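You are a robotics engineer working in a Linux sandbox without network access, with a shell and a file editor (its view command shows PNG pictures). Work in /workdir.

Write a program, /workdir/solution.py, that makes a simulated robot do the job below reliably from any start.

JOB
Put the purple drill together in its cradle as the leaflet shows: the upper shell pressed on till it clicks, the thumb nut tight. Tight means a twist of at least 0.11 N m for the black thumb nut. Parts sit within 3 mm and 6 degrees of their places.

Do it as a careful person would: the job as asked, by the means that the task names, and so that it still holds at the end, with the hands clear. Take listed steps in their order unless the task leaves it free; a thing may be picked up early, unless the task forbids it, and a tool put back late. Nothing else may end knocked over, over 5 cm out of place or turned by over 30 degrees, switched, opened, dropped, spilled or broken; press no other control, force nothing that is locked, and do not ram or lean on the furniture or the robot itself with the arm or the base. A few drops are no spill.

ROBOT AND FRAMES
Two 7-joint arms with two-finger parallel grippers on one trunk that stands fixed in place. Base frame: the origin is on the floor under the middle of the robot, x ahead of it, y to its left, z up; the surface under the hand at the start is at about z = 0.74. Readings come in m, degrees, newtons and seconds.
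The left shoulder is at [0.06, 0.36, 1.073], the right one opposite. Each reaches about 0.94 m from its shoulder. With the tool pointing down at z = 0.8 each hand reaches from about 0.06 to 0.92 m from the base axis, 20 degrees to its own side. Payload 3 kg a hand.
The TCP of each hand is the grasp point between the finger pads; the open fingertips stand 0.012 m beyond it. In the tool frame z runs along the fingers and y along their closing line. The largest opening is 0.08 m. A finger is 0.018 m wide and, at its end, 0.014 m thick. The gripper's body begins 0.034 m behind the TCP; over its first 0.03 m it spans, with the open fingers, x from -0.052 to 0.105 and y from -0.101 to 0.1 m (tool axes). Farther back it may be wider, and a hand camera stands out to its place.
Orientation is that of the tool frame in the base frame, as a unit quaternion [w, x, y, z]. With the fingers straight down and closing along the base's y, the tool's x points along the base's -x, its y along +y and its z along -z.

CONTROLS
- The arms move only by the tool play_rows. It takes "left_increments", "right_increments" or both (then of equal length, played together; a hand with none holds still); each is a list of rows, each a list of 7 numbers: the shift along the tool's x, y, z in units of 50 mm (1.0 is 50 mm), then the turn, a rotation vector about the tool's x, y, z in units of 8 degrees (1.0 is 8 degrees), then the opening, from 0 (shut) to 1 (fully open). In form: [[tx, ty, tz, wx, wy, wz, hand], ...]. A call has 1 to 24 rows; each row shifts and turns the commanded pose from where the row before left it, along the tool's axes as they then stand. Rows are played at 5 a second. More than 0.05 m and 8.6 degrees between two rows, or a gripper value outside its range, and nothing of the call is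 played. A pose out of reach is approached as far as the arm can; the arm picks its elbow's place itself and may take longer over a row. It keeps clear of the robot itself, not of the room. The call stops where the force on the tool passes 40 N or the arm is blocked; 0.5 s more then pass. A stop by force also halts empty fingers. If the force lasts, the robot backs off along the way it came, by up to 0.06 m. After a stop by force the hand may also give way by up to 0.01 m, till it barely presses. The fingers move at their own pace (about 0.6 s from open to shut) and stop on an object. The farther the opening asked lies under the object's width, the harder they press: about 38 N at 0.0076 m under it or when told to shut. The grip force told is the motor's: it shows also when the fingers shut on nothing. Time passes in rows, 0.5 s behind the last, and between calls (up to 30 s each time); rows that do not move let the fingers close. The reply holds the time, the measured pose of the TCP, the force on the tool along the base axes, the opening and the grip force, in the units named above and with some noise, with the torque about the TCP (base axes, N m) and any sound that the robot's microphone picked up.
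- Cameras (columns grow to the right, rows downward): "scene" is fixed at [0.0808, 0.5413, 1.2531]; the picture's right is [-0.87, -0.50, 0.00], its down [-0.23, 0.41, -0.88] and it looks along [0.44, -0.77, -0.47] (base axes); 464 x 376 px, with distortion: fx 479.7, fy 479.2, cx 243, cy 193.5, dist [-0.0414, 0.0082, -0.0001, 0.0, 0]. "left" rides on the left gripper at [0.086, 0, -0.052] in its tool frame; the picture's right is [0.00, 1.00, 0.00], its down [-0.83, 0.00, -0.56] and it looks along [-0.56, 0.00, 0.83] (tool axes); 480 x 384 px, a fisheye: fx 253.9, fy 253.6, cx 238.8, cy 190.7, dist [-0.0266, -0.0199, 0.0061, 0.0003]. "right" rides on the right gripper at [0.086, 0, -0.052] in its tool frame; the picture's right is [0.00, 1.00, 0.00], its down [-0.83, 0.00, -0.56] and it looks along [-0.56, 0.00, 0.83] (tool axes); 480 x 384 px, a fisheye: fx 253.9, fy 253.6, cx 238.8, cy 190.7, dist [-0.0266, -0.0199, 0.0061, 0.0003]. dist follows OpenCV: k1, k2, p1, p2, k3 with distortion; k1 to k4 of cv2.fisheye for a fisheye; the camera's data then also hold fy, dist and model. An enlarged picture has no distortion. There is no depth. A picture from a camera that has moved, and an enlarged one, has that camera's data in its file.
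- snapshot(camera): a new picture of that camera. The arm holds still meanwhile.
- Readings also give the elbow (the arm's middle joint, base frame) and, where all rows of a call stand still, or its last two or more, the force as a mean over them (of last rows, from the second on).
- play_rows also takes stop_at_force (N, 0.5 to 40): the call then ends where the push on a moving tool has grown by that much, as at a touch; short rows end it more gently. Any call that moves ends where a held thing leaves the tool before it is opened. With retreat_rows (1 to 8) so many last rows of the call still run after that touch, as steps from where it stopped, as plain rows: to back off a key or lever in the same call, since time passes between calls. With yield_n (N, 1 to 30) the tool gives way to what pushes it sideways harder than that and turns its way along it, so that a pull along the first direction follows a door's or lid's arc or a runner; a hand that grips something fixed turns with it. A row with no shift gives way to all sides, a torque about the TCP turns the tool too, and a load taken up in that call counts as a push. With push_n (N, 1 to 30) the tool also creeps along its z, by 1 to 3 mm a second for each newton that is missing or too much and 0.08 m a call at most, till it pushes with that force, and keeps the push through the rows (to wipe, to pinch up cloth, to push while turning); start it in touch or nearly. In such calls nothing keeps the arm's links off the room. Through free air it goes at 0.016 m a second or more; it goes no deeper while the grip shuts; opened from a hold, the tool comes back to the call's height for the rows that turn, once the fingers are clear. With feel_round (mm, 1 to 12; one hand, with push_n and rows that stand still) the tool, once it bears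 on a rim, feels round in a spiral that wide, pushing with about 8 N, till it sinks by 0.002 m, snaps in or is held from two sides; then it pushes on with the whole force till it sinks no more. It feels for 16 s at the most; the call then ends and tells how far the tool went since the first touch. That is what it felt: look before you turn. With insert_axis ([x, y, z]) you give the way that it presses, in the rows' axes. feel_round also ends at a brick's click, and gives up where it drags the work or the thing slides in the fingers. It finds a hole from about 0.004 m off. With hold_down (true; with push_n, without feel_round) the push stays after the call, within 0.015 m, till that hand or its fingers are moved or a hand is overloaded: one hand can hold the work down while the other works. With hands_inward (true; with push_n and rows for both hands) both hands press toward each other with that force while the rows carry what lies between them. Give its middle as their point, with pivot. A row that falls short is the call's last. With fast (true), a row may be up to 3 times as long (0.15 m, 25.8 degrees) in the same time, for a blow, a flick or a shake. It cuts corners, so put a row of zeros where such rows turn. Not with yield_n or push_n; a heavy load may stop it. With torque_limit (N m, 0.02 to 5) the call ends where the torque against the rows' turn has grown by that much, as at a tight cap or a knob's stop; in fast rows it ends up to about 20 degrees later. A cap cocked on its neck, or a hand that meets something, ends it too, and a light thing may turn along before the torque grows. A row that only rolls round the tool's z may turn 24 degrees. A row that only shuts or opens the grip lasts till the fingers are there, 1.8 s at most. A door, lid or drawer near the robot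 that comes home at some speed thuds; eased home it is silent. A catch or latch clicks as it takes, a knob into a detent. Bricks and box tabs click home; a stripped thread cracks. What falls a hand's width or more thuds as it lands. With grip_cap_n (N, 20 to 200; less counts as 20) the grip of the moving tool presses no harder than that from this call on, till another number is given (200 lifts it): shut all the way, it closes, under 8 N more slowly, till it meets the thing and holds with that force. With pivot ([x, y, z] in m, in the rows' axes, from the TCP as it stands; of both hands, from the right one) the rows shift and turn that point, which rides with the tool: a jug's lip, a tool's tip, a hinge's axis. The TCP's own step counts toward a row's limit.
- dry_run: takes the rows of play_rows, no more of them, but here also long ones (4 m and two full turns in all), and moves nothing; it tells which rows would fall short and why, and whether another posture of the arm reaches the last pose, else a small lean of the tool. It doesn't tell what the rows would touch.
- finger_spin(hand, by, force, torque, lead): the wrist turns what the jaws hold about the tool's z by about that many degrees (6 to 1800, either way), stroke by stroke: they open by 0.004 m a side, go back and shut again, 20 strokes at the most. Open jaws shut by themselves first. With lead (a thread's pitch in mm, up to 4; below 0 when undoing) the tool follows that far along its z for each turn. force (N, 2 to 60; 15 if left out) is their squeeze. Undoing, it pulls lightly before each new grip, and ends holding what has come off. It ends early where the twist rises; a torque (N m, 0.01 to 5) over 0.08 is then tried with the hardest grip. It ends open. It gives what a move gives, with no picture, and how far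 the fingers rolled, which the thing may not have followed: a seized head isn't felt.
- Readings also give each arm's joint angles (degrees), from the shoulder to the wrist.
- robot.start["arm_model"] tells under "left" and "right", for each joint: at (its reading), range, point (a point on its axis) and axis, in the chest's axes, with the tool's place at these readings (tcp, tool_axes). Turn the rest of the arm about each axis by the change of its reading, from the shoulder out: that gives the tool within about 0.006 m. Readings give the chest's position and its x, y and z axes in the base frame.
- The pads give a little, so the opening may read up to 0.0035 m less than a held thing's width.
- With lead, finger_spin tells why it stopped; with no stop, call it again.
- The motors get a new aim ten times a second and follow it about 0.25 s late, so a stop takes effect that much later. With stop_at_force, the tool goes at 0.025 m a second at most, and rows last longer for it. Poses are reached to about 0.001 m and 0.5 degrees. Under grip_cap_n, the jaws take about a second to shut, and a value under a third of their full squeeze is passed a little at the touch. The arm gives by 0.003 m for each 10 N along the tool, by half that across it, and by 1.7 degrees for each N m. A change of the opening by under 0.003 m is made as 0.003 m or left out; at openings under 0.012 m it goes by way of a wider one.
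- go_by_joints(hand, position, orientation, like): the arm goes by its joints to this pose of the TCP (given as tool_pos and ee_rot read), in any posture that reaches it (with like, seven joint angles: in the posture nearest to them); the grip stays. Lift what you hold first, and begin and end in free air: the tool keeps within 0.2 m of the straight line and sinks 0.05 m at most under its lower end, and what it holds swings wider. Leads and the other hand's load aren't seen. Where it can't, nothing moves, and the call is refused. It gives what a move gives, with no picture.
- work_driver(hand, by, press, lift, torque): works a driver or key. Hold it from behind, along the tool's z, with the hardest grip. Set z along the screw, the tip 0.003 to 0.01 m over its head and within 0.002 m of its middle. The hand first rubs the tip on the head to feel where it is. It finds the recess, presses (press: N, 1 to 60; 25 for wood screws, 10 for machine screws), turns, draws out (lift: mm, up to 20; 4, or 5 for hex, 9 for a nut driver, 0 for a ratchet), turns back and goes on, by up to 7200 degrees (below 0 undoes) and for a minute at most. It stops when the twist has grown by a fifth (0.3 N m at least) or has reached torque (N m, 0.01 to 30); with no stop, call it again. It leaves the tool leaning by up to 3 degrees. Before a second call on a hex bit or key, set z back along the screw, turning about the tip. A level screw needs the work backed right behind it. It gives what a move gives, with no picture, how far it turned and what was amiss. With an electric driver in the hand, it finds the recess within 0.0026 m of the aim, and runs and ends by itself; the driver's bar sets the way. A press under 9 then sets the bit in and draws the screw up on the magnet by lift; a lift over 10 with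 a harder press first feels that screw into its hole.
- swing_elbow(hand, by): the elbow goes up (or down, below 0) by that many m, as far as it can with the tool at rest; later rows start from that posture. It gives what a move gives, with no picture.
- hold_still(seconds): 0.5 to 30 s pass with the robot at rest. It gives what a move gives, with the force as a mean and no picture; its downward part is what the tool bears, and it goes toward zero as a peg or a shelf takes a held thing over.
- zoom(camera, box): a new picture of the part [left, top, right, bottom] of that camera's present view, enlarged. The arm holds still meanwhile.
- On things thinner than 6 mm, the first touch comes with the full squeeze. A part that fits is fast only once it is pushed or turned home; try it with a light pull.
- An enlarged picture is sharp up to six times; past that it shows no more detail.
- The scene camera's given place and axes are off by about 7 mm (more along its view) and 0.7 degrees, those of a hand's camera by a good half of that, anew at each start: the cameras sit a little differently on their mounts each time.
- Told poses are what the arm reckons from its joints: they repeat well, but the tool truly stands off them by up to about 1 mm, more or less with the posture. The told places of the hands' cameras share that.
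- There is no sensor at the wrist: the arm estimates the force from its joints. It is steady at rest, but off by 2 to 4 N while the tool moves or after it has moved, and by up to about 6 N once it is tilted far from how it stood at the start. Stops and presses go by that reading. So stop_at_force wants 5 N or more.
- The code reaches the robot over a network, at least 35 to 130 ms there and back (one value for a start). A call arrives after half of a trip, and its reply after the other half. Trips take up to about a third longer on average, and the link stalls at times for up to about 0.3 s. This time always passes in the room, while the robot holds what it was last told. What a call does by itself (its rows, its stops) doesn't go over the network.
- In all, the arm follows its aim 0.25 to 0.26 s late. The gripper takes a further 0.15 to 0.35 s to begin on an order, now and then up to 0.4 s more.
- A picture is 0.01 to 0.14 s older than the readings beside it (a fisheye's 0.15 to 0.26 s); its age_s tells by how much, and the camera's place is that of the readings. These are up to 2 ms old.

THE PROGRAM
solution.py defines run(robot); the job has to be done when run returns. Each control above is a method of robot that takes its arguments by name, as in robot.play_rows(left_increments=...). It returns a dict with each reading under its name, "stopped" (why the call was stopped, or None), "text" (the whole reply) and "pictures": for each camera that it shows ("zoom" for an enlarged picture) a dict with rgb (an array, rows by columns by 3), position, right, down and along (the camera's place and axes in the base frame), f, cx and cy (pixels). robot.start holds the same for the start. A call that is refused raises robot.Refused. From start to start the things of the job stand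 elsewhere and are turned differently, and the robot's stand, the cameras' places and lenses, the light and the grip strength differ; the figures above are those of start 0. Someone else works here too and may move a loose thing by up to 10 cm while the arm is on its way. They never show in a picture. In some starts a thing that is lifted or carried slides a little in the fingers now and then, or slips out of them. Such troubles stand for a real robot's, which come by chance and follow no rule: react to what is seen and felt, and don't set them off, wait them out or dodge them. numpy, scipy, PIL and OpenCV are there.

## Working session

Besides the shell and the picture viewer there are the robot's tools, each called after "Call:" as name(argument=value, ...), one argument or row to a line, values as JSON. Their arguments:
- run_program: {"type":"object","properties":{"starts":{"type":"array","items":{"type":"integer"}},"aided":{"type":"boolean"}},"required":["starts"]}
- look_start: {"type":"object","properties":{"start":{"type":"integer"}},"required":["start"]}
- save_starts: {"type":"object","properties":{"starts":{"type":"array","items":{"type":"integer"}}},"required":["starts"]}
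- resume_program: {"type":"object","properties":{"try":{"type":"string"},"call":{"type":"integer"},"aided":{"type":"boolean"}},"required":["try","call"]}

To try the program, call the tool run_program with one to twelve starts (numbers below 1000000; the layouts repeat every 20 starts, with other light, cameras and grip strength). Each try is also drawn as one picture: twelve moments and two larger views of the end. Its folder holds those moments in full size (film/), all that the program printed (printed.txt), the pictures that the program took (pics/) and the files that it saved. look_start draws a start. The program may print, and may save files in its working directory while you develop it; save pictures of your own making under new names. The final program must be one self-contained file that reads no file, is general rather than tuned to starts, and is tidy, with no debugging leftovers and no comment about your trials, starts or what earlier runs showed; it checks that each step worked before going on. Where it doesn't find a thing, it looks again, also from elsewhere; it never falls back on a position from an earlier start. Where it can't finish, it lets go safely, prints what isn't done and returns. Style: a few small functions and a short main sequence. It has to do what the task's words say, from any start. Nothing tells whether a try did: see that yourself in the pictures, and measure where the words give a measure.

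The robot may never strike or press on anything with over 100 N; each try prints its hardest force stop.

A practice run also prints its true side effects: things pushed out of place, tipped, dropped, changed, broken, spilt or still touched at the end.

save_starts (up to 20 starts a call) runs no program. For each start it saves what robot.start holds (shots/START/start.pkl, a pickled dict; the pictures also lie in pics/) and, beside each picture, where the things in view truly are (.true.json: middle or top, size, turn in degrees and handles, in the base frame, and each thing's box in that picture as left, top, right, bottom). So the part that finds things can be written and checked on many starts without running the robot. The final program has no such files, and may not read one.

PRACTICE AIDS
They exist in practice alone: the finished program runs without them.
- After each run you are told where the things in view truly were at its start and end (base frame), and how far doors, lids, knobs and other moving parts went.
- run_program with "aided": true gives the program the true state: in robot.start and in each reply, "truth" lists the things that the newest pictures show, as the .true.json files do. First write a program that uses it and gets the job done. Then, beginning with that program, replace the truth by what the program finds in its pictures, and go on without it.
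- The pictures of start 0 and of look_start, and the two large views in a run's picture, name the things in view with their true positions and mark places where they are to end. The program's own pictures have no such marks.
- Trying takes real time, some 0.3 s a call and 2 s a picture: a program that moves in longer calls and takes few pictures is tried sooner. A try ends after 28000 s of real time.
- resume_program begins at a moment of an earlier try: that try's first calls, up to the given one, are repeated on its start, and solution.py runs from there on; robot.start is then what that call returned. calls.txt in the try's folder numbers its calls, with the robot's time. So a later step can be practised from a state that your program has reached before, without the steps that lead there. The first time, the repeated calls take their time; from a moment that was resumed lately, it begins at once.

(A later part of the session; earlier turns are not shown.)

```bash
cd /workdir && cat src/c_vision.py src/d_arm.py
```

```text
# ---------------------------------------------------------------- pictures

# Each colour is a stretch in log(red / green), log(blue / green), counted from the mat's colour.
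COLOURS = {'mat': ((0, 0), (0.02, 0.01), 0.05), 'green': ((-0.15, -0.13), (-0.9, -0.5), 0.08),
           'grey': ((0.19, 0.16), (0.13, 0.1), 0.05), 'black': ((0.2, 0.14), (0.13, 0.07), 0.05),
           'red': ((0.62, 0.1), (1.35, -0.1), 0.14), 'blue': ((-0.02, 0.42), (-0.5, 0.6), 0.11),
           'yellow': ((0.18, -0.17), (0.35, -1.5), 0.11), 'orange': ((0.36, -0.15), (0.75, -0.8), 0.11),
           'purple': ((0.28, 0.33), (0.45, 0.6), 0.06), 'wood': ((0.33, -0.14), (0.6, -0.27), 0.08),
           'steel': ((0.17, 0.16), (0.19, -0.01), 0.06)}
CELL = 2
ON_TABLE = (4, 4, 0.2, 0.1, 0.1, 5)
ANY_HEIGHT = (4, 4, 4, 1, 1, 5)
IN_HAND = (3, 0.5, 3, 1, 6, 1)


def camera_pose(picture):
    axes = np.array([picture[key] for key in ('right', 'down', 'along')]).T
    return frame(*1000 * np.array(picture['position']), *Rotation.from_matrix(axes).as_rotvec(degrees=True))


def sample(image, pixels):
    pixels = pixels.astype(np.float32)
    return cv2.remap(image, pixels[..., 0], pixels[..., 1], cv2.INTER_LINEAR, borderMode=cv2.BORDER_REPLICATE)


class View:
    """An enlarged picture of a hand camera."""

    def __init__(self, arm, picture):
        self.arm, self.told = arm, camera_pose(picture)
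        self.f, self.middle = picture['f'], np.array([picture['cx'], picture['cy']])
        self.image = cv2.GaussianBlur(picture['rgb'].astype(np.float32), (0, 0), 0.7)
        self.size = np.array(self.image.shape[1::-1])
        self.tool = self.told @ inv(arm.mount)
        level = np.log(self.image[::6, ::6] + 8).reshape(-1, 3)
        self.mat = np.median(level, axis=0) if arm.mat is None else arm.mat
        alike = np.ptp(level - self.mat, axis=1) < 0.08
        if alike.mean() > 0.1:
            self.mat = arm.mat = np.median(level[alike], axis=0)
        self.fingers = arm.blinds(self.tool)

    @property
    def pose(self):
        return self.told @ self.arm.camera_error

    def pixels(self, points):
        seen = moved(inv(self.pose), points)
        return seen[..., :2] / np.maximum(seen[..., 2:], 1) * self.f + self.middle

    def inside(self, pixels, margin=4):
        return ((pixels > margin) & (pixels < self.size - margin)).all(-1)


def find_edges(image, pixels, normals, width):
    """How far along its normal each pixel lies from the likeliest edge, and how clear that edge is."""
    steps = np.arange(-np.ceil(3 * width) - 2, np.ceil(3 * width) + 2.1, 0.5)
    across = pixels[:, None] + steps[:, None] * normals[:, None]
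    profile = sum(sample(image, across + k * normals[:, None, ::-1] * [1, -1]) for k in (-1.5, 0, 1.5)) / 3
    slope = norm(profile[:, 3:] - profile[:, :-3], axis=2)
    before, peak, after, steps = slope[:, :-2], slope[:, 1:-1], slope[:, 2:], steps[1:-4] + 0.75
    faint = 300 * np.clip(profile[:, 2:-3].mean(2) / 120, 0.2, 1)
    merit = ((peak >= after) & (peak > before)) * peak ** 2 / (peak ** 2 + faint) * np.exp(-0.5 * (steps / width) ** 2)
    best = np.arange(len(pixels)), merit.argmax(1)
    bend = np.minimum(before[best] - 2 * peak[best] + after[best], -1e-6)
    return steps[best[1]] + np.clip(0.25 * (before[best] - after[best]) / bend, -0.5, 0.5), merit[best]


def edges_in(view, shape, pose, others):
    """The shape's edge points that this view shows, and their directions."""
    eye = view.pose[:3, 3]
    points, tangents = shape.edges_from(moved(inv(pose), eye))
    placed = moved(pose, points)
    shown = view.inside(view.pixels(placed)) & ~hidden(placed, eye, [*others, *view.fingers])
    return points[shown], tangents[shown]


def edge_equations(view, points, tangents, pose, width):
    """What the edges in a view say about a small move of the shape, and of the camera."""
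    pixels = view.pixels(moved(pose, points))
    normals = (view.pixels(moved(pose, points + 0.1 * tangents)) - pixels)[:, ::-1] * [1, -1]
    normals /= norm(normals, axis=1, keepdims=True) + 1e-12
    to_camera = inv(view.pose) @ pose
    seen = moved(to_camera, points)
    scale = view.f / seen[:, 2:]
    offsets, merit = find_edges(view.image, pixels, normals, max(1.0, width * np.median(scale)))
    pull = scale * np.c_[normals, -(normals * seen[:, :2]).sum(1) / seen[:, 2]]
    own = pull @ to_camera[:3, :3]
    rows = np.c_[own, np.radians(np.cross(points, own)), -pull, -np.radians(np.cross(seen, pull))]
    return rows, offsets, merit


def fit(shape, pose, views, slack, others=(), width=2.0, calibrate=False, axes=None):
    """The pose at which the shape's edges lie on those in the views, and how well they do (0 to 1).

    slack says how far the given pose may be off along and about the axes (the base's, if none are given),
    width how far to look for an edge. With calibrate, the camera's place on the hand is corrected too.
    """
    turn = (pose if axes is None else inv(axes) @ pose)[:3, :3]
    prior = block_diag(turn, turn, np.eye(6)) / np.r_[slack, [4, 4, 4, 0.5, 0.5, 0.5] if calibrate else [1e-6] * 6][:, None]
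    total = np.zeros(12)
    for widths in np.geomspace(width, 0.4, 6), (0.3, 0.25, 0.25):
        edges = [(view, *edges_in(view, shape, pose, others)) for view in views]
        edges = [shown for shown in edges if len(shown[1]) > 15]
        if not edges:
            return pose, 0.0
        for width in widths:
            rows, offsets, merit = map(np.concatenate, zip(*(edge_equations(*e, pose, width) for e in edges)))
            trust = np.sqrt(merit) / 3
            step = np.linalg.lstsq(np.r_[rows * trust[:, None], prior],
                                   np.r_[offsets * trust, -prior @ total], rcond=None)[0]
            total += step
            pose = pose @ frame(*step[:6])
            if calibrate:
                views[0].arm.camera_error = views[0].arm.camera_error @ frame(*step[6:])
    return pose, merit.sum() / (len(merit) + 5)


def likeliest(shape, poses, view, others, step, count=6):
    """The first of the poses, and those at which the shape's edges meet most edges in the view."""
    points, tangents = edges_in(view, shape, poses[0], others)
    if len(points) < 15:
        return poses[:1]
    points, tangents = (values[::len(points) // 200 + 1] for values in (points, tangents))
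    scale = step * view.f / norm(moved(inv(view.pose) @ poses[0], points), axis=1).mean()
    smooth = cv2.GaussianBlur(view.image, (0, 0), 0.25 * scale)
    pixels, ahead = (view.pixels(np.array([moved(pose, points + k * tangents) for pose in poses])) for k in (0, 0.1))
    normals = (ahead - pixels)[..., ::-1] * [1, -1]
    normals *= 0.4 * scale / (norm(normals, axis=2, keepdims=True) + 1e-12)
    contrast = norm(sample(smooth, pixels + normals) - sample(smooth, pixels - normals), axis=2)
    scores, found = (contrast / (contrast + 30)).mean(1), [0]
    for _ in range(count):
        scores[np.abs(pixels - pixels[found[-1]]).max((1, 2)) < 1.5 * scale] = 0
        found.append(scores.argmax())
    return [poses[k] for k in found]


def best_fit(shape, poses, view, slack, others=(), step=1, axes=None):
    """The best fit from any of the poses, which lie about step apart; the first of them is the expected one."""
    fits = [fit(shape, start, [view], slack, others, 0.8 * step, axes=axes)
            for start in likeliest(shape, poses, view, others, step)]
    return max(fits, key=lambda found: found[1] + 0.02 * (found is fits[0]))


def colour_maps(image, mat):
    """For each colour, how well each pixel matches it (0 to 1)."""
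    level = np.log(image + 8) - mat
    tint, light = level[..., ::2] - level[..., 1:2], level.mean(-1)
    maps = {}
    for name, (a, b, spread) in COLOURS.items():
        a, way = np.float32(a), np.float32(np.subtract(b, a))
        off = tint - a - np.clip((tint - a) @ way / (way @ way), 0, 1)[..., None] * way
        maps[name] = np.exp(-0.5 * (off ** 2).sum(-1) / (spread * np.clip(0.5 - light, 1, 2)) ** 2)
    maps['mat'] *= np.clip(3 * light + 3.7, 0, 1)
    maps['grey'] *= np.clip(1.5 * light + 1, 0.2, 1)
    maps['black'] *= np.clip(0.7 - 2 * light, 0.1, 1)
    maps['grey'] = np.maximum(maps['grey'], (image.min(-1) > 215) & (image.max(-1) > 245))
    maps['steel'] = np.maximum(maps['steel'], maps['grey'])
    maps['green'] = np.max([maps['green'], 0.5 * maps['grey'], 0.5 * maps['black']], axis=0)
    return maps


class Chart:
    """The colours of a view, laid out on a level grid a little over the table."""

    def __init__(self, view, table):
        self.view, self.eye, self.height = view, view.pose[:3, 3], table + 12
        rays = np.c_[(box(0, view.size[0], 0, view.size[1], 0, 0)[:, :2] - view.middle) / view.f, np.ones(8)]
        rays = rays @ view.pose[:3, :3].T
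        rim = self.eye[:2] + rays[:, :2] / np.maximum(-rays[:, 2:], 0.3) * (self.eye[2] - self.height)
        self.origin = rim.min(0)
        self.size = tuple(np.int32(np.ptp(rim, axis=0) / CELL)[::-1])
        pixels = view.pixels(self.places(np.dstack(np.indices(self.size)[::-1])))
        self.seen = view.inside(pixels, 1) & ~self.cover(view.fingers)
        self.colours = colour_maps(sample(view.image, pixels), view.mat)

    def places(self, cells):
        return np.insert(self.origin + CELL * cells, 2, self.height, axis=-1)

    def cells(self, points):
        stretch = (self.eye[2] - self.height) / np.maximum(self.eye[2] - points[..., 2:], 5)
        return (self.eye[:2] + (points - self.eye)[..., :2] * stretch - self.origin) / CELL

    def cover(self, solids):
        """Where these solids stand in the view."""
        canvas = np.zeros(self.size, np.uint8)
        for solid in solids:
            cv2.fillConvexPoly(canvas, cv2.convexHull(np.int32(self.cells(solid.corners).round())), 1)
        return canvas > 0

    def stencil(self, shape, pose):
        """Where each colour of the shape would show, and the mat around it; also the corner cell of that."""
        solids = sorted(shape.at(pose), key=lambda solid: -norm(solid.centre - self.eye))
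        cells = self.cells(moved(pose, shape.corners))
        corner = np.int32(cells.min(0)) - 4
        canvas = np.zeros(np.int32(cells.max(0) - corner + 6)[::-1], np.uint8)
        for solid in solids:
            cv2.fillConvexPoly(canvas, cv2.convexHull(np.int32((self.cells(solid.corners) - corner).round())),
                               1 + shape.colours.index(solid.colour))
        masks = {colour: canvas == k for k, colour in enumerate(shape.colours, 1) if (canvas == k).any()}
        masks['mat'] = (cv2.dilate(canvas, np.ones((5, 5))) > 0) & (canvas == 0)
        return masks, corner

    def evidence(self, shape, others):
        """The colour maps for this shape, without what the other things account for, and undecided where they hide it."""
        open_view, unexplained = self.seen & ~self.cover(others), np.float32(self.seen)
        for solid in sorted(others, key=lambda solid: solid.centre[2]):
            covered = self.seen & self.cover([solid])
            unexplained[covered] = np.maximum(0, 1 - 2 * self.colours[solid.colour][covered])
        maps = {colour: np.maximum(unexplained * self.colours[colour], 0.25 * ~open_view) for colour in shape.colours}
        maps['mat'] = np.where(open_view, self.colours['mat'], 0.6)
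        return {colour: np.float32(image) for colour, image in maps.items()}

    def match(self, shape, pose, maps, reach):
        """How well the colours fit, for each shift of the pose by up to reach cells."""
        masks, corner = self.stencil(shape, pose)
        size = np.add(masks['mat'].shape[::-1], 2 * reach)
        total = weights = 0
        for colour, mask in masks.items():
            patch = cv2.warpAffine(maps[colour], np.c_[np.eye(2), reach - corner], tuple(size),
                                   flags=cv2.INTER_NEAREST, borderValue=0.6 if colour == 'mat' else 0.25)
            weight = np.sqrt(mask.sum())
            total += weight * np.log(0.1 + cv2.matchTemplate(patch, np.float32(mask / mask.sum()), cv2.TM_CCORR))
            weights += weight
        return np.exp(total / weights) - 0.1

    def candidates(self, shape, rest, maps):
        """The likeliest poses of the shape, going by its colours, when it lies as rest does."""
        if any((maps[colour] > 0.4).sum() < 3 for colour in shape.colours if colour not in ('grey', 'yellow')):
            return
        middle, reach = self.origin + CELL * np.array(self.size[::-1]) / 2, max(self.size) // 2
        rough = np.max([self.match(shape, frame(*middle, rz=yaw) @ rest, maps, reach)
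                        for yaw in range(0, 360, 20)], axis=0)
        for _ in range(3):
            _, best, _, cell = cv2.minMaxLoc(rough)
            if best < 0.38:
                return
            cv2.circle(rough, cell, int(0.5 * shape.length / CELL), 0, -1)
            spot, found = middle + CELL * (np.array(cell) - reach), []
            for yaw in range(0, 360, 8):
                _, merit, _, shift = cv2.minMaxLoc(self.match(shape, frame(*spot, rz=yaw) @ rest, maps, 9))
                found.append((merit, frame(*spot + CELL * (np.array(shift) - 9), rz=yaw) @ rest))
            merits = np.array([merit for merit, _ in found])
            peaks = (merits == maximum_filter(merits, 5, mode='wrap')) & (merits > max(0.45, 0.85 * merits.max()))
            yield from (found[k][1] for k in np.argsort(-merits * peaks)[:4] if peaks[k])


def search(shape, rests, charts, others, guesses=(), slack=ON_TABLE):
    """The matches for the shape in these charts, the best first: each a merit (0 to 1) and a pose."""
    matches = []
    for chart in charts:
        maps = chart.evidence(shape, others)
        for pose in [*guesses, *(pose for rest in rests for pose in chart.candidates(shape, rest, maps))]:
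            pose, edges = fit(shape, pose, [chart.view], slack, others, width=2.5)
            matches.append((edges * chart.match(shape, pose, maps, 1).max(), pose))
    return sorted((match for match in matches if match[0] > 0.2), key=lambda match: -match[0])


def recognise(shape, rests, charts, others, guesses=()):
    """The pose of a shape that may lie anyhow, or None. The first chart is taken from above, the others at a slant."""
    views, starts, found = [chart.view for chart in charts], list(guesses), [(0, None)]
    for _, pose in search(shape, rests, charts[:1], others, slack=ANY_HEIGHT)[:12]:
        ray = charts[0].eye - pose[:3, 3]
        along = [frame(*ray / ray[2] * rise) @ pose for rise in sorted(range(-24, 25), key=abs)]
        starts += likeliest(shape, along, views[1], others, 2, count=2)
    for start in starts:
        pose, merit = fit(shape, start, views, (4, 4, 4, 10, 10, 10), others, width=2.5)
        edges = sum(len(edges_in(view, shape, pose, others)[0]) for view in views)
        found.append((np.sqrt(edges) * (merit - 0.33), pose))
    return max(found, key=lambda match: match[0])[1]


def seen_shift(shape, a, b, view, others):
    """How far the shape's edges move across the view between two poses."""
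    points, tangents = edges_in(view, shape, a, others)
    if not len(points):
        return 0
    across = np.cross(tangents @ a[:3, :3].T, moved(a, points) - view.pose[:3, 3])
    return np.percentile(np.abs(((moved(b, points) - moved(a, points)) * across).sum(1)) / norm(across, axis=1), 90)


def clutter(charts, known, table, behind):
    """Points on what stands on the mat besides the known solids. Paper beyond x = behind is a leaning leaflet."""
    grid = np.dstack([*np.mgrid[200:1100:5, -800:700:5], np.full((180, 300), table + 12)]).astype(float)
    seen, busy, paper = np.zeros((3, 180, 300))
    for chart in charts:
        bare = np.maximum(chart.colours['mat'], chart.colours['green'] > 0.55) > 0.1
        bare |= cv2.dilate(np.uint8(chart.cover(known)), np.ones((11, 11))) > 0
        layers = np.float32(np.dstack([chart.seen, ~bare, chart.colours['grey']]) * chart.seen[..., None])
        layers = sample(np.pad(layers, ((1, 1), (1, 1), (0, 0))), chart.cells(grid) + 1)
        seen, busy, paper = seen + layers[..., 0], busy + layers[..., 1], paper + layers[..., 2]
    busy = cv2.morphologyEx(np.uint8((seen > 0.9) & (busy > 0.8 * seen)), cv2.MORPH_OPEN, np.ones((3, 3))) > 0
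    paper = (busy & (cv2.blur(busy * paper / (seen + 1e-9), (21, 9)) > 0.27) & (grid[..., 0] > behind))
    depth = 5 * np.cumsum(np.cumsum(paper, axis=0) > 0, axis=0)
    busy |= (depth > 0) & (depth < 200)
    grid[..., 2] = table + np.where(depth > 0, np.minimum(1.95 * depth, 270), 72)
    walls = grid[busy & (cv2.erode(np.uint8(busy), np.ones((3, 3))) == 0)]
    points = np.vstack([grid[::2, ::2][busy[::2, ::2]], *(walls - [0, 0, drop] for drop in range(0, 270, 20))])
    return points[points[:, 2] > table]

# ---------------------------------------------------------------- arms

DOWN = frame(ry=180)


def tool_pose(position, yaw, lean=(0, 0)):
    """The tool pointing down, turned by yaw, then leant about the base's x and y."""
    return frame(*position, *lean) @ frame(rz=yaw) @ DOWN


def lean_of(pose):
    axis = np.cross([0, 0, -1], pose[:3, 2])[:2]
    return axis / (norm(axis) + 1e-12) * np.degrees(np.arccos(np.clip(-pose[2, 2], -1, 1)))


def hand_boxes(opening):
    """The hand as boxes in the tool frame: x0, x1, y0, y1, z0, z1."""
    finger = np.array([(-9, 9, 0, 14.5, -8, 12), (-10, 10, 8, 21, -13, -5), (-11, 11, 8, 27, -34, -13)])
    finger = finger + np.array([0, 0, 1, 1, 0, 0]) * opening / 2
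    body = [(-24, 24, -104, 104, -64, -34), (-33, 33, -104, 104, -100, -52), (-53, -29, -18, 18, -72, -38),
            (66, 106, -17, 17, -75, -34), (25, 80, -8, 8, -100, -55), (-75, 75, -105, 105, -140, -100),
            (-60, 60, -60, 60, -300, -140)]
    return np.vstack([finger, finger[:, [0, 1, 3, 2, 4, 5]] * [1, 1, -1, -1, 1, 1], body])


class Arm:
    """One arm with its gripper and its camera."""

    def __init__(self, robot, side):
        self.robot, self.side = robot, side
        self.sign = 1 if side == 'left' else -1
        start = robot.start
        self.shoulder = 1000 * np.add(start['chest position'], start['arm_model'][side]['point'][0])
        self.heard_click = False
        self.note(start)
        self.aim, self.grip = self.pose, 80
        self.lens = start['pictures'][side]
        self.mounts = [inv(self.pose) @ camera_pose(self.lens)]
        self.camera_error = np.eye(4)
        self.mat = self.shell = self.load = self.held = self.seemed = self.width = None

    def note(self, reply):
        w, x, y, z = reply[self.side + '_ee_rot']
        self.pose = frame(*1000 * np.array(reply[self.side + '_tool_pos']),
                          *Rotation.from_quat([x, y, z, w]).as_rotvec(degrees=True))
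        self.opening = 1000 * reply[self.side + '_opening']
        self.heard_click |= 'snap' in reply['text']
        self.reply = reply
        return reply

    @property
    def mount(self):
        """Where the robot says that the camera sits on the tool."""
        return frame(*np.median([unframe(mount) for mount in self.mounts], axis=0))

    def blinds(self, pose):
        """The parts of the hand that stand in its camera's view."""
        return [Solid('black', box(*limits)).at(pose) for limits in hand_boxes(self.opening)[:7]]

    def stretch(self, pose):
        """The distance from the shoulder to the wrist."""
        joint = moved(pose, np.array([0, 0, -207])) - self.shoulder
        along = joint @ pose[:3, 2]
        return np.hypot(along, np.sqrt(joint @ joint - along ** 2) - 88)

    def spare_reach(self, pose):
        return min(719 - self.stretch(pose), self.stretch(pose) - 230)

    def wrist_yaw(self, pose):
        """The tool's yaw, unwound as the wrist holds it, and how far that is from the wrist's middle."""
        out = pose[:3, 3] - self.shoulder
        middle = np.degrees(np.arctan2(out[1], out[0])) - 45 * self.sign
        yaw = unframe(frame(0, 0, 0, *-lean_of(pose)) @ pose @ DOWN)[5]
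        off = (yaw - middle + 180) % 360 - 180
        return middle + off, abs(off)

    def reaches(self, pose):
        return self.spare_reach(pose) > 8 and self.wrist_yaw(pose)[1] < 157

    def drawn_in(self, pose, spare=25):
        """The pose, brought nearer to the shoulder if it is too far out, or away if it is too near."""
        way = (self.shoulder - pose[:3, 3])[:2] * np.sign(self.stretch(pose) - 470)
        for _ in range(200):
            if self.spare_reach(pose) >= spare:
                break
            pose = frame(*2 * way / norm(way)) @ pose
        return pose

    def line(self, start, goal, step):
        """Evenly spaced poses from start to goal that keep the wrist within its range."""
        a, b = (np.r_[pose[:3, 3], self.wrist_yaw(pose)[0], lean_of(pose)] for pose in (start, goal))
        n = int(max(norm(b[:3] - a[:3]) / step, (abs(b[3] - a[3]) + norm(b[4:] - a[4:])) / 7.5)) + 1
        return [tool_pose(v[:3], v[3], v[4:]) for v in np.linspace(a, b, n + 1)[1:]]

    def play(self, poses, **options):
        """Lead the tool through the poses. Returns why it was stopped, or None."""
        rows = []
        for pose in poses:
            rows.append([*map(float, unframe(inv(self.aim) @ pose) / [50, 50, 50, 8, 8, 8]), self.grip / 80])
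            self.aim = pose
        for i in range(0, len(rows), 24):
            reply = self.note(self.robot.play_rows(**{self.side + '_increments': rows[i:i + 24]}, **options))
            if reply['stopped']:
                self.aim = self.pose
                return reply['stopped']
        slack = unframe(inv(self.aim) @ self.pose)
        self.aim = self.aim @ frame(*slack * (0.3 if np.abs(slack).max() < 4 else 1))
        return None

    def move(self, goal, step=40, **options):
        return self.play(self.line(self.aim, goal, step), **options)

    def go(self, stops):
        """Move through free air by way of these poses."""
        stopped = self.play([self.drawn_in(pose, 5)
                             for a, b in zip([self.aim, *stops], stops) for pose in self.line(a, b, 32)])
        if stopped:
            raise Mishap(f'the {self.side} arm was stopped: {stopped}')

    def settle(self, goal, points=np.zeros((1, 3)), tolerance=0.4):
        """Repeat a move until these points, which ride with the tool, are level with their goal."""
        for _ in range(12):
            self.go([goal])
            if np.abs(moved(self.pose, points) - moved(goal, points))[:, :2].max() < tolerance:
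                return

    def raise_elbow(self):
        """Keep the elbow up. Returns False if the shoulder has wound itself the wrong way round."""
        self.note(self.robot.swing_elbow(hand=self.side, by=0.3))
        angles = self.reply[self.side + '_joint angles']
        return abs(angles[2]) < 75

    def unwind(self):
        """Take up the present pose again, in a posture like the one at the start."""
        x, y, z, w = Rotation.from_matrix(self.pose[:3, :3]).as_quat().tolist()
        self.note(self.robot.go_by_joints(hand=self.side, position=(self.pose[:3, 3] / 1000).tolist(),
                                          orientation=[w, x, y, z], like=self.robot.start[self.side + '_joint angles']))
        self.aim = self.pose

        self.grip = float(np.clip(opening, 0, 80))
        self.play([self.aim])

    def rest(self, seconds=0.5):
        return self.note(self.robot.hold_still(seconds=seconds))

    def look(self, points, margin=8):
        """An enlarged picture of the place where these points are."""
        self.rest()
        lens, (height, width) = self.lens, self.lens['rgb'].shape[:2]
        camera = self.pose @ self.mount @ self.camera_error
        behind = hidden(points, camera[:3, 3], self.blinds(self.pose)[-1:])
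        seen = moved(inv(camera), points if behind.all() else points[~behind])
        side = norm(seen[:, :2], axis=1, keepdims=True) + 1e-9
        angle = np.minimum(np.arctan2(side, seen[:, 2:]), 1)
        angle *= np.polyval([*lens['dist'][::-1], 1], angle ** 2)
        pixels = seen[:, :2] / side * angle * lens['f'] + [lens['cx'], lens['cy']]
        middle = np.clip((pixels.min(0) + pixels.max(0)) / 2, 30, [width - 30, height - 30])
        half = np.maximum(np.ptp(pixels, axis=0) / 2 + margin, 30)
        corners = np.clip([middle - half, middle + half], 0, [width, height])
        picture = self.robot.zoom(camera=self.side, box=[int(v) for v in corners.ravel()])['pictures']['zoom']
        if self.shell is None:
            self.mounts.append(inv(self.pose) @ camera_pose(picture))
        return View(self, picture)
```

```bash
cd /workdir && cat src/e_bench.py
```

```text
# ---------------------------------------------------------------- the bench

class Bench:
    """The two arms and all that is known about the things on the table."""

    def __init__(self, robot):
        self.robot = robot
        self.arms = [Arm(robot, 'right'), Arm(robot, 'left')]
        self.parts = drill_parts()
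        self.table = 740.0
        self.shell = self.stand = None
        self.clutter = np.zeros((0, 3))

    def things(self, but=(), shell=True):
        known = [(LOWER_SHELL, self.shell if shell else None), (STAND, self.stand)]
        known += [(part.shape, part.pose) for part in self.parts if part not in but]
        return [(shape, pose) for shape, pose in known if pose is not None]

    def solids(self, *but, shell=True):
        return [solid for shape, pose in self.things(but, shell) for solid in shape.at(pose)]

    def points(self, *but):
        return tops(np.vstack([np.zeros((0, 3)), *(moved(pose, shape.skin) for shape, pose in self.things(but))]))

    def outlook(self, part):
        """The points on all other things as they will stand at this part's turn."""
        earlier = self.parts[:self.parts.index(part)]
        seated = [moved(self.shell @ frame(*other.seat), other.shape.skin) for other in earlier]
        return tops(np.vstack([self.points(part, *earlier), *seated]))

    def upright(self, shape):
        return frame(z=self.table - shape.bottom(np.eye(4)))

    def stands(self, part, pose):
        """Whether the part would stand upright on the table at this pose."""
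        return tilt_of(pose) < 1 and part.shape.bottom(pose) < self.table + 3.5

    def nearer_arm(self, place):
        return min(self.arms, key=lambda arm: norm(place[:2] - arm.shoulder[:2]) + 100 * arm.sign)

    def park(self, arm):
        home = tool_pose((400, 450 * arm.sign, self.table + 330), -90 * arm.sign)
        if apart(arm.pose, home)[0] > 20:
            self.glide(arm, home)
            if not arm.raise_elbow():
                arm.unwind()

    def travel(self, arm, goal):
        """Take the hand to goal, with the other one out of its way."""
        self.park(next(other for other in self.arms if other is not arm))
        self.glide(arm, goal)
        if not arm.raise_elbow():
            self.park(arm)
            self.glide(arm, goal)
            arm.raise_elbow()

    def glide(self, arm, goal):
        """Go up, across and down, no higher than the things on the way make it necessary."""
        boxes = hand_boxes(max(arm.opening, arm.grip))
        if arm.load:
            corners = moved(arm.held, arm.load.shape.corners)
            boxes = np.vstack([boxes, np.c_[corners.min(0), corners.max(0)].ravel()])
        points = np.vstack([self.points(arm.load), self.clutter])
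        routes = []
        for rise, back in product((0, 15, 30, 50, 80, 120), (0, 100)):
            top = max(arm.aim[2, 3], goal[2, 3]) + rise
            first, last = (arm.drawn_in(raised(pose, top - pose[2, 3]), 5) for pose in (arm.aim, goal))
            way = arm.line(first, last, 10)
            stops = [first, frame(x=-back) @ way[len(way) // 2], last]
            way = [first, *arm.line(*stops[:2], 15), *arm.line(*stops[1:], 15)]
            high = points[points[:, 2] > top - 150]
            routes.append((min(self.room(pose, boxes, high) for pose in way), stops))
            if routes[-1][0] > 12:
                break
        first, middle, last = max(routes, key=lambda route: route[0])[1]
        for leg in [first], [middle, last], [goal]:
            if max(apart(arm.aim, leg[-1])) > 1:
                arm.go(leg)

    def room(self, tool, boxes, points):
        """How much room these boxes about the tool have, to the table and to these points."""
        return min(clearance(tool, boxes, points), 2 * (extents(tool, boxes)[0][:, 2].min() - self.table))

    def look_at(self, arm, points, yaw, slant, distance):
        """A view of these points, with the hand turned inward by yaw and the camera at a slant to the vertical."""
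        turn = tool_pose((0, 0, 0), -arm.sign * yaw) @ frame(ry=22 - slant)
        back, middle = -(turn @ frame(ry=-22))[:3, 2], (points.min(0) + points.max(0)) / 2
        for farther in range(0, 200, 20):
            tool = arm.drawn_in(frame(*middle + (distance + farther) * back) @ turn @ frame(*-arm.mount[:3, 3]), 35)
            if clearance(tool, hand_boxes(80), self.clutter) > 12:
                break
        self.travel(arm, tool)
        return arm.look(points)

    def look_down(self, arm, place, reach=200, height=400):
        """A view of the table around this place, taken from straight above."""
        out = place[:2] - arm.shoulder[:2]
        yaw = min(180, 195 - arm.sign * np.degrees(np.arctan2(out[1], out[0])))
        return self.look_at(arm, box(-reach, reach, -reach, reach, 0, 0) + [*place[:2], self.table], yaw, 0, height)

    def survey(self, shift=(0, 0)):
        """Views that cover the part of the table which the arms reach."""
        right, left = self.arms
        tiles = [(left, 470, 330), (left, 770, 330), (right, 470, -230), (right, 470, -510),
                 (right, 770, -510), (right, 770, -230), (right, 770, 50), (right, 470, 50)]
        return [self.look_down(arm, np.add((x, y), shift)) for arm, x, y in tiles]

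    def charts(self, views):
        return [Chart(view, self.table) for view in views]

    def calibrate(self, arm):
        """See the empty shell from all round, to learn its place and the camera's place on the hand."""
        points = moved(self.shell, LOWER_SHELL.points[LOWER_SHELL.points[:, 2] < 1])
        points = np.vstack([points, moved(self.shell, np.array([*STUD, 30]))])
        views = [self.look_at(arm, points, yaw, slant, 205)
                 for yaw, slant in ((180, -3), (170, 30), (100, 5), (80, 40), (0, 15), (-10, 45), (-55, 25))]
        pose, merit = calibrated(arm, views, self.shell)
        if merit < 0.5:
            raise Mishap(f'the {arm.side} camera did not make out the lower shell')
        arm.shell = self.shell = pose
        self.table = pose[2, 3] - SHELL_HEIGHT

    def explore(self):
        """Find the cradle, the parts and whatever else stands about."""
        for arm in self.arms:
            arm.raise_elbow()
        for shift in (0, 0), (-60, 90), (40, -90):
            views = self.survey(shift)
            matches = search(LOWER_SHELL, [self.upright(LOWER_SHELL)], self.charts(views), [], slack=(6, 6, 8, 0.3, 0.3, 5))
            if matches:
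                break
        else:
            raise Mishap('the cradle was not found')
        self.shell = raised(matches[0][1], self.table + SHELL_HEIGHT - matches[0][1][2, 3])
        self.clutter = clutter(self.charts(views), self.solids(), self.table, self.shell[0, 3] + 120)
        for arm in self.arms[::-1]:
            self.calibrate(arm)
        charts = self.charts(views)
        for part in sorted(self.parts, key=lambda part: -part.shape.length):
            part.pose = self.spot(part, charts)
        for part in self.parts:
            if part.pose is None:
                self.find(part)
        self.clutter = clutter(charts, self.solids(), self.table, self.shell[0, 3] + 120)

    def spot(self, part, charts, guesses=()):
        """Where these charts show the part standing upright on the table (the slider in its stand), or None."""
        shape, stand = part.shape, self.stand
        if shape is SLIDER:
            shape, self.stand = SLIDER_IN_STAND, None
        matches = search(shape, [self.upright(shape)], charts, self.solids(part), guesses)
        self.stand = matches[0][1] if matches and shape is SLIDER_IN_STAND else stand
        return matches[0][1] if matches else None

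    def sweeps(self, part):
        """Views of the place where the part was, then of the whole table."""
        if part.pose is not None:
            yield [self.look_down(self.nearer_arm(part.pose[:3, 3]), part.pose[:3, 3])]
        for shift in (-50, 80), (30, -70):
            yield self.survey(shift)

    def find(self, part):
        """Search for the part, however it may lie, on the table or on the drill."""
        rests = [raised(rest, self.table + rise) for rest in part.rests() for rise in (0, 37, 62)]
        for charts in map(self.charts, self.sweeps(part)):
            if part.shape is SLIDER:
                self.spot(part, charts)
            places = []
            for _, pose in search(part.shape, rests, charts, self.solids(part), slack=ANY_HEIGHT):
                if all(norm(pose[:2, 3] - place[:2]) > 30 for place in places):
                    places.append(pose[:3, 3])
            if any(self.identify(part, place, rests) for place in places[:3]):
                return
        raise Mishap(f'the {part.name} was not found')

    def identify(self, part, place, rests):
        """See this place from three sides. If the part is there, note how it lies."""
        arm, reach = self.nearer_arm(place), part.shape.length / 2 + 30
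        around = box(-reach, reach, -reach, reach, 0, 0) + place
        views = [self.look_down(arm, place, reach + 10, 250), *(self.look_at(arm, around, yaw, 28, 215) for yaw in (110, 0))]
        guesses = [] if part.pose is None else [part.pose]
        pose = recognise(part.shape, rests, self.charts(views), self.solids(part), guesses)
        if pose is None:
            return False
        pose = min((pose @ same for same in part.likenesses()), key=tilt_of)
        up = np.eye(3)[np.abs(pose[2, :3]).argmax()] * np.sign(pose[2, :3])
        if pose[2, :3] @ up > np.cos(np.radians(5)):
            pose = pose @ frame(0, 0, 0, *np.degrees(np.cross(up, pose[2, :3])))
            gap = part.shape.bottom(pose) - self.table
            pose = raised(pose, -gap if gap < 1.2 else 0)
        part.pose, part.upset = pose, not self.stands(part, pose)
        return True

    def locate(self, part):
        """Measure the part from close above, and search for it if it is no longer as it was."""
        was = part.pose
        if not part.upset:
            view = self.look_down(self.nearer_arm(was[:3, 3]), was[:3, 3], part.shape.length / 2 + 35, 240)
            pose = self.spot(part, self.charts([view]), [was, was @ frame(rz=180)])
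            if pose is not None and apart(was, pose)[0] < 15:
                part.pose = pose
                return
        self.find(part)


def calibrated(arm, views, pose):
    """Correct the camera's place on the hand by its views of the lower shell. Returns the shell's pose and the merit."""
    shifts = sorted(product(range(-18, 19, 2), range(-18, 19, 2), range(-24, 25, 4)), key=norm)
    seemed = [best_fit(LOWER_SHELL, [frame(*view.pose[:3, :3] @ shift) @ pose for shift in shifts], view,
                       (8, 8, 8, 0.5, 0.5, 1.5), step=2.5)[0] for view in views]

    def misfit(v):
        gaps = [(view.told @ frame(*v[6:]) @ inv(view.pose) @ seen - pose @ frame(*v[:6]))[:3, 3]
                for view, seen in zip(views, seemed)]
        return np.r_[np.ravel(gaps), v / [9, 9, 3, 0.01, 0.01, 0.01, 4, 4, 8, 0.4, 0.4, 0.4]]

    best = least_squares(misfit, np.zeros(12), loss='soft_l1').x
    arm.camera_error = frame(*best[6:])
    return fit(LOWER_SHELL, pose @ frame(*best[:6]), views, (3, 3, 3, 0.3, 0.3, 1), width=2, calibrate=True)


# ---------------------------------------------------------------- choosing a grip

RELEASE = 6
HEMMED_IN = 70
RELEASE_LEANS = np.array([DOWN @ frame(ry=pitch) @ frame(rx=roll) for pitch in range(-24, 73, 3) for roll in range(-30, 31, 6)])


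@dataclass
class Plan:
    """The arm takes the part with the tool at grip (in the part's frame) and lets go lift above goal.

    Only a grip that is square to the part's faces is good enough for seating it.
    A push takes the part to goal as well, with the shut fingers starting at grip.
    """
    cost: float
    arm: Arm
    grip: np.ndarray
    width: float
    square: bool = False
    opening: float = None
    goal: np.ndarray = None
    lift: float = 0
    action: str = 'seat'


@cache
def upright_holds(bench, part):
    """Every way in which an arm could hold the upright part, the plainest first."""
    found = []
    for grip in part.grips:
        slides = np.unique(grip.slide * np.linspace(-1, 1, 5))
        for flip, pitch, roll, depth, slide in product((0, 180), range(-30, 31, 6), range(-24, 25, 6), grip.depths, slides):
            skew = 0 if grip.round else np.radians(abs(roll))
            if depth - grip.width / 2 * np.tan(skew) < 3:
                continue
            pivot = 0 if grip.round else depth / 2
            tool = (frame(*grip.point, rz=grip.yaw + flip) @ DOWN @ frame(x=slide, ry=pitch)
                    @ frame(z=pivot, rx=roll) @ frame(z=depth - pivot - 12))
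            cost = (grip.cost + 0.7 * abs(pitch) + 1.2 * abs(roll) + 60 * skew + 2 * abs(slide)
                    + min(6, 3 * (grip.depths[0] - depth)))
            width = grip.width * np.cos(skew) + depth * np.sin(skew)
            found += [Plan(cost + 3 * (arm.sign + 1), arm, tool, width, skew == 0) for arm in bench.arms]
    return sorted(found, key=lambda plan: plan.cost)


def pinch(shape, tool):
    """The tool centred on what lies between its pads, and the width of that; None if the pads would not hold it."""
    points = moved(inv(tool), shape.skin)
    points = points[(np.abs(points[:, 0]) < 10) & (np.abs(points[:, 2]) < 13)]
    core = points[(np.abs(points[:, 0]) < 7) & (points[:, 2] < 10)]
    if len(core) < 10 or not np.ptp(points[:, 1]) - 0.4 < np.ptp(core[:, 1]) < 70:
        return None
    low, high = core[:, 1].min(), core[:, 1].max()
    pads = core[core[:, 1] < low + 0.7], core[core[:, 1] > high - 0.7]
    if min(map(len, pads)) < 6 or norm((pads[0].mean(0) - pads[1].mean(0))[::2]) > 3:
        return None
    return tool @ frame(y=(low + high) / 2), high - low


def righting(part, grip, width):
    """The most nearly upright way to put the part down from this grip: its cost, its pose over height 0, and the fall."""
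    downs = inv(RELEASE_LEANS)[:, :3, 2] * -1
    hand = np.vstack([box(*limits) for limits in hand_boxes(width + RELEASE)])
    lowest = (moved(inv(grip), part.shape.corners) @ downs.T).max(0)
    lifts = np.maximum(0, (hand @ downs.T).max(0) + 2.5 - lowest)
    ups = np.array([(inv(grip) @ same)[:3, 2] for same in part.likenesses()])
    tilts = np.degrees(np.arccos(np.clip((ups @ -downs.T).max(0), -1, 1)))
    costs = tilts + 0.6 * lifts + 5 * np.maximum(0, lifts - 12) + 4 * (1 - downs[:, 2])
    best = costs.argmin()
    return costs[best], raised(RELEASE_LEANS[best], lowest[best]) @ inv(grip), lifts[best]


@cache
def righting_holds(bench, part, up):
    """Every way to hold the part when this direction of it points up; first those that set it most nearly upright."""
    up, found, lines = np.array(up) / norm(up), [], []
    level = [axis for axis in np.eye(3) if abs(axis @ up) < 0.7]
    for line in level + [moved(frame(0, 0, 0, *axis * roll), np.cross(axis, up)) for axis in level for roll in (0, -22, 22)]:
        if abs(line @ up) < 0.45 and all(abs(line @ other) < 0.99 * norm(line) for other in lines):
            lines.append(line / norm(line))
    for line, side in product(lines, (1, -1)):
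        square = np.eye(4)
        across = np.cross(up, side * line) / norm(np.cross(up, line))
        square[:3, :3] = np.array([across, side * line, np.cross(across, side * line)]).T
        points = moved(inv(square), part.shape.corners)
        low, high = points.min(0), points.max(0)
        for x, tip, pitch in product(np.linspace(low[0] + 6, high[0] - 6, 5), np.linspace(low[2] + 7, high[2] - 1, 5),
                                     range(-24, 49, 6)):
            held = pinch(part.shape, square @ frame(x, 0, tip - 9 * np.sin(np.radians(abs(pitch))), ry=pitch) @ frame(z=-12))
            if held:
                cost = righting(part, *held)[0] + 0.15 * abs(pitch) + (norm(held[0][:3, 3]) / 8) ** 2
                found += [Plan(cost + 3 * (arm.sign + 1), arm, *held) for arm in bench.arms]
    found.sort(key=lambda plan: plan.cost)
    return [replace(plan, cost=0.6 * (plan.cost - found[0].cost)) for plan in found]


def holds(bench, part):
    if tilt_of(part.pose) < 1:
        return upright_holds(bench, part)
    return righting_holds(bench, part, tuple(part.pose[2, :3].round(2)))


def strain(bench, arm, tool):
    """What it costs to be at the limit of the arm's reach, or close to the clutter."""
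    if not arm.reaches(tool):
        return np.inf
    return (0.5 * max(0, 35 - arm.spare_reach(tool)) + 0.3 * max(0, arm.wrist_yaw(tool)[1] - 135)
            + np.interp(clearance(tool, hand_boxes(50), bench.clutter), (0, 1, 3, 8), (300, 40, 15, 0)))


def taking(bench, plan, part, pose, points):
    """The plan, with the opening that gets the fingers round the part at this pose."""
    tool = pose @ plan.grip
    if (not plan.arm.reaches(tool) or bench.room(tool, hand_boxes(plan.width + 3), points) < 0.3
            or clearance(plan.grip, hand_boxes(plan.width + 2), part.shape.skin, 1) < 0.2):
        return replace(plan, cost=np.inf)
    spare, side = max((min(side, bench.room(tool, hand_boxes(plan.width + 2 * side), points)), side)
                      for side in (6, 4, 2.5, 1.5))
    tries = sum(arm is plan.arm and max(apart(grip, plan.grip)) < 15 for arm, grip in part.tried_grips)
    cost = strain(bench, plan.arm, tool) + 3 * max(0, 4 - spare) ** 2 + apart(plan.arm.pose, tool)[1] / 40 + 3 * tries ** 2
    return replace(plan, cost=plan.cost + cost, opening=plan.width + 2 * side)


def leaving(bench, plan, goal, drop, points):
    """The plan, with the least height over goal at which the fingers can let go."""
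    cost = strain(bench, plan.arm, goal @ plan.grip)
    for lift in range(drop + 1) if cost < np.inf else ():
        if bench.room(raised(goal, lift) @ plan.grip, hand_boxes(plan.width + RELEASE), points) > 1.2:
            return replace(plan, cost=plan.cost + cost + 1.5 * lift, goal=goal, lift=lift)
    return replace(plan, cost=np.inf)


def cheapest(plans, step, limit=np.inf):
    """The best that step makes of these plans, which come in the order of their costs."""
    best = Plan(np.inf, None, None, 0)
    for plan in plans:
        if plan.cost >= min(best.cost, limit):
            break
        best = min(best, step(plan), key=lambda plan: plan.cost)
    return best


def easiest(bench, part, points, limit=np.inf):
    """The easiest way to take the part from among these points."""
    return cheapest(holds(bench, part), lambda plan: taking(bench, plan, part, part.pose, points), limit)


def seating(bench, plan, part, points):
    if plan.cost == np.inf or not plan.square:
        return replace(plan, cost=np.inf)
    seats = [plan.arm.shell @ frame(*part.seat, rz=turn) for turn in part.turns]
    seats = sorted(seats, key=lambda seat: plan.arm.wrist_yaw(seat @ plan.grip)[1])[:6]
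    return min((leaving(bench, plan, seat, part.drop, points) for seat in seats), key=lambda plan: plan.cost)


def free_places(bench, part, points):
    """Bare places on the mat where the part could be set down, the handiest first."""
    places = np.mgrid[440:700:20, -460:460:20].reshape(2, -1).T
    space = KDTree(np.vstack([points, bench.clutter])[:, :2]).query(places)[0] - part.shape.length / 2
    cost = (norm(places - bench.shell[:2, 3], axis=1) + 0.5 * norm(places - part.pose[:2, 3], axis=1)
            + 20 * np.maximum(0, 45 - space))
    return places[np.argsort(cost)[:64:8]]


def setting_aside(bench, plan, part):
    """The plan, ending at a free place: as nearly upright as it can, and so that the part is easy to seat from there."""
    now, later = bench.points(part), bench.outlook(part)
    second = cheapest(upright_holds(bench, part), lambda plan: seating(bench, plan, part, later))
    rest, fall = bench.upright(part.shape), 0
    if bench.room(rest @ plan.grip, hand_boxes(plan.width + RELEASE), np.zeros((0, 3))) < 1 or tilt_of(plan.grip) < 135:
        _, rest, fall = righting(part, plan.grip, plan.width)
        rest = frame(*-rest[:2, 3], bench.table + fall) @ rest

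    def cost(goal):
        again = taking(bench, second, part, goal, later).cost if tilt_of(goal) < 1 and second.arm else 0
        return (min(1000, leaving(bench, replace(plan, cost=0), goal, 3, now).cost) + min(200, again)
                + 0.003 * norm(lean_of(goal @ plan.grip)) * plan.arm.wrist_yaw(goal @ plan.grip)[1])

    goals = [frame(*place, rz=yaw) @ rest for place in free_places(bench, part, np.vstack([now, later]))
             for yaw in range(0, 360, 30)]
    return replace(plan, goal=min(goals, key=cost), action='set down')


@cache
def fingertip_stances(bench):
    """Ways to hold the shut fingers, each with its lowest tip at the origin, the plainest first."""
    found = []
    for yaw, pitch, roll in product(range(0, 360, 30), (0, 15, -15, 30, -30, 42), (0, 10, -10, 20, -20)):
        tool = frame(rz=yaw) @ DOWN @ frame(ry=pitch) @ frame(rx=roll) @ frame(z=-12)
        tool = raised(tool, -extents(tool, hand_boxes(0)[:6])[0][:, 2].min())
        cost = 0.5 * abs(pitch) + 0.8 * abs(roll) + 8 * bool(yaw % 90)
        found += [Plan(cost + 3 * (arm.sign + 1), arm, tool, 0, action='push') for arm in bench.arms]
    return sorted(found, key=lambda plan: plan.cost)


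def pushing_along(bench, plan, part, way, distance, points):
    """The plan, with the fingers placed to push the part so far in this level direction."""
    boxes, body = hand_boxes(0), moved(part.pose, part.shape.skin)
    middle, (bottom, top) = body.mean(0), np.percentile(body[:, 2], (0, 100))
    behind = middle[:2] + way * (((body - middle)[:, :2] @ way).min() - 20)
    for height in bottom + 3, (bottom + top) / 2, (bottom + 3 * top) / 4:
        tool = frame(*behind, height, rz=np.degrees(np.arctan2(way[1], way[0]))) @ plan.grip
        if plan.arm.spare_reach(tool) < -15 or bench.room(tool, boxes[6:], points) < -15:
            continue
        for _ in range(5):
            tool = frame(*way * (clearance(tool, boxes[:6], body) - 3)) @ tool
        path = [frame(*way * gone) @ tool for gone in np.linspace(0, distance + 3, 5)] + [raised(tool, 25)]
        if (2 < clearance(tool, boxes, body) <= clearance(tool, boxes[:6], body) < 4 and plan.arm.reaches(tool)
                and all(bench.room(pose, boxes, points) > 2 for pose in path)):
            cost = plan.cost + max(strain(bench, plan.arm, pose) for pose in path[:-1]) + 0.5 * (height - bottom)
            return replace(plan, cost=cost, grip=inv(part.pose) @ tool, goal=frame(*distance * way) @ part.pose)
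    return replace(plan, cost=np.inf)


def pushing(bench, part, limit):
    """The best push that makes a hemmed-in part easier to take, or None."""
    if part.shape.bottom(part.pose) > bench.table + 1.5:
        return None
    points, later, best = bench.points(part), bench.outlook(part), Plan(min(limit, 200), None, None, 0)
    body = tops(moved(part.pose, part.shape.skin), 4)[:, :2]
    obstacles = np.vstack([points, bench.clutter])
    obstacles = KDTree(obstacles[obstacles[:, 2] > part.shape.bottom(part.pose) + 3, :2])
    gap = min(4, obstacles.query(body)[0].min() - 1.5)
    axis = part.pose[:2, np.abs(part.pose[2, :3]).argmin()]
    heading = np.degrees(np.arctan2(axis[1], axis[0]))
    for way in ring(0, 0, 0, 1, heading, heading + 360)[:-1:2, :2]:
        for distance in 25, 45, 70, 100, 150:
            if any(obstacles.query(body + gone * way)[0].min() < gap for gone in range(5, distance + 10, 5)):
                break
            goal, spare = frame(*distance * way) @ part.pose, best.cost - 0.1 * distance
            after = cheapest(holds(bench, part)[::3], lambda plan: taking(bench, plan, part, goal, later), min(spare, 70))
            if after.cost > spare or goal[0, 3] < 400:
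                continue
            push = cheapest(fingertip_stances(bench), lambda plan: pushing_along(bench, plan, part, way, distance, points))
            if push.cost > 200:
                break
            best = min(best, replace(push, cost=0.5 * push.cost + 0.1 * distance + after.cost), key=lambda plan: plan.cost)
    return best if best.arm else None


def choose(bench, part, seat):
    """The best thing to do with the part: take it to its seat if it may go there, or to a free place, or push it free."""
    points, plans = bench.points(part), holds(bench, part)
    first = easiest(bench, part, points)
    push = first.cost > HEMMED_IN and pushing(bench, part, first.cost)
    if push:
        return push
    if first.cost == np.inf:
        raise Mishap(f'there is no way to grip the {part.name}')
    if seat and tilt_of(part.pose) < 1:
        limit = first.cost + cheapest(plans, lambda plan: seating(bench, plan, part, points)).cost + 35
        direct = cheapest(plans, lambda plan: seating(bench, taking(bench, plan, part, part.pose, points), part, points), limit)
        if direct.cost < limit:
            return direct
    return setting_aside(bench, first, part)


def in_the_way(bench):
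    """A part to move first: one that would be hemmed in at its turn, or a neighbour that hems it in."""
    loose = [part for part in bench.parts if not part.seated]
    for part in loose:
        wanted = min(200, easiest(bench, part, bench.outlook(part), 90).cost - 35)
        if wanted < 5:
            continue
        if easiest(bench, part, bench.points(part), wanted).cost < wanted:
            return part
        for other in loose:
            if (other is not part and apart(other.pose, part.pose)[0] < 200
                    and easiest(bench, part, bench.points(part, other), wanted).cost < min(wanted, HEMMED_IN)
                    and easiest(bench, other, bench.points(other), HEMMED_IN).cost < HEMMED_IN):
                return other
        if wanted == 200 and pushing(bench, part, wanted):
            return part
    return None
```

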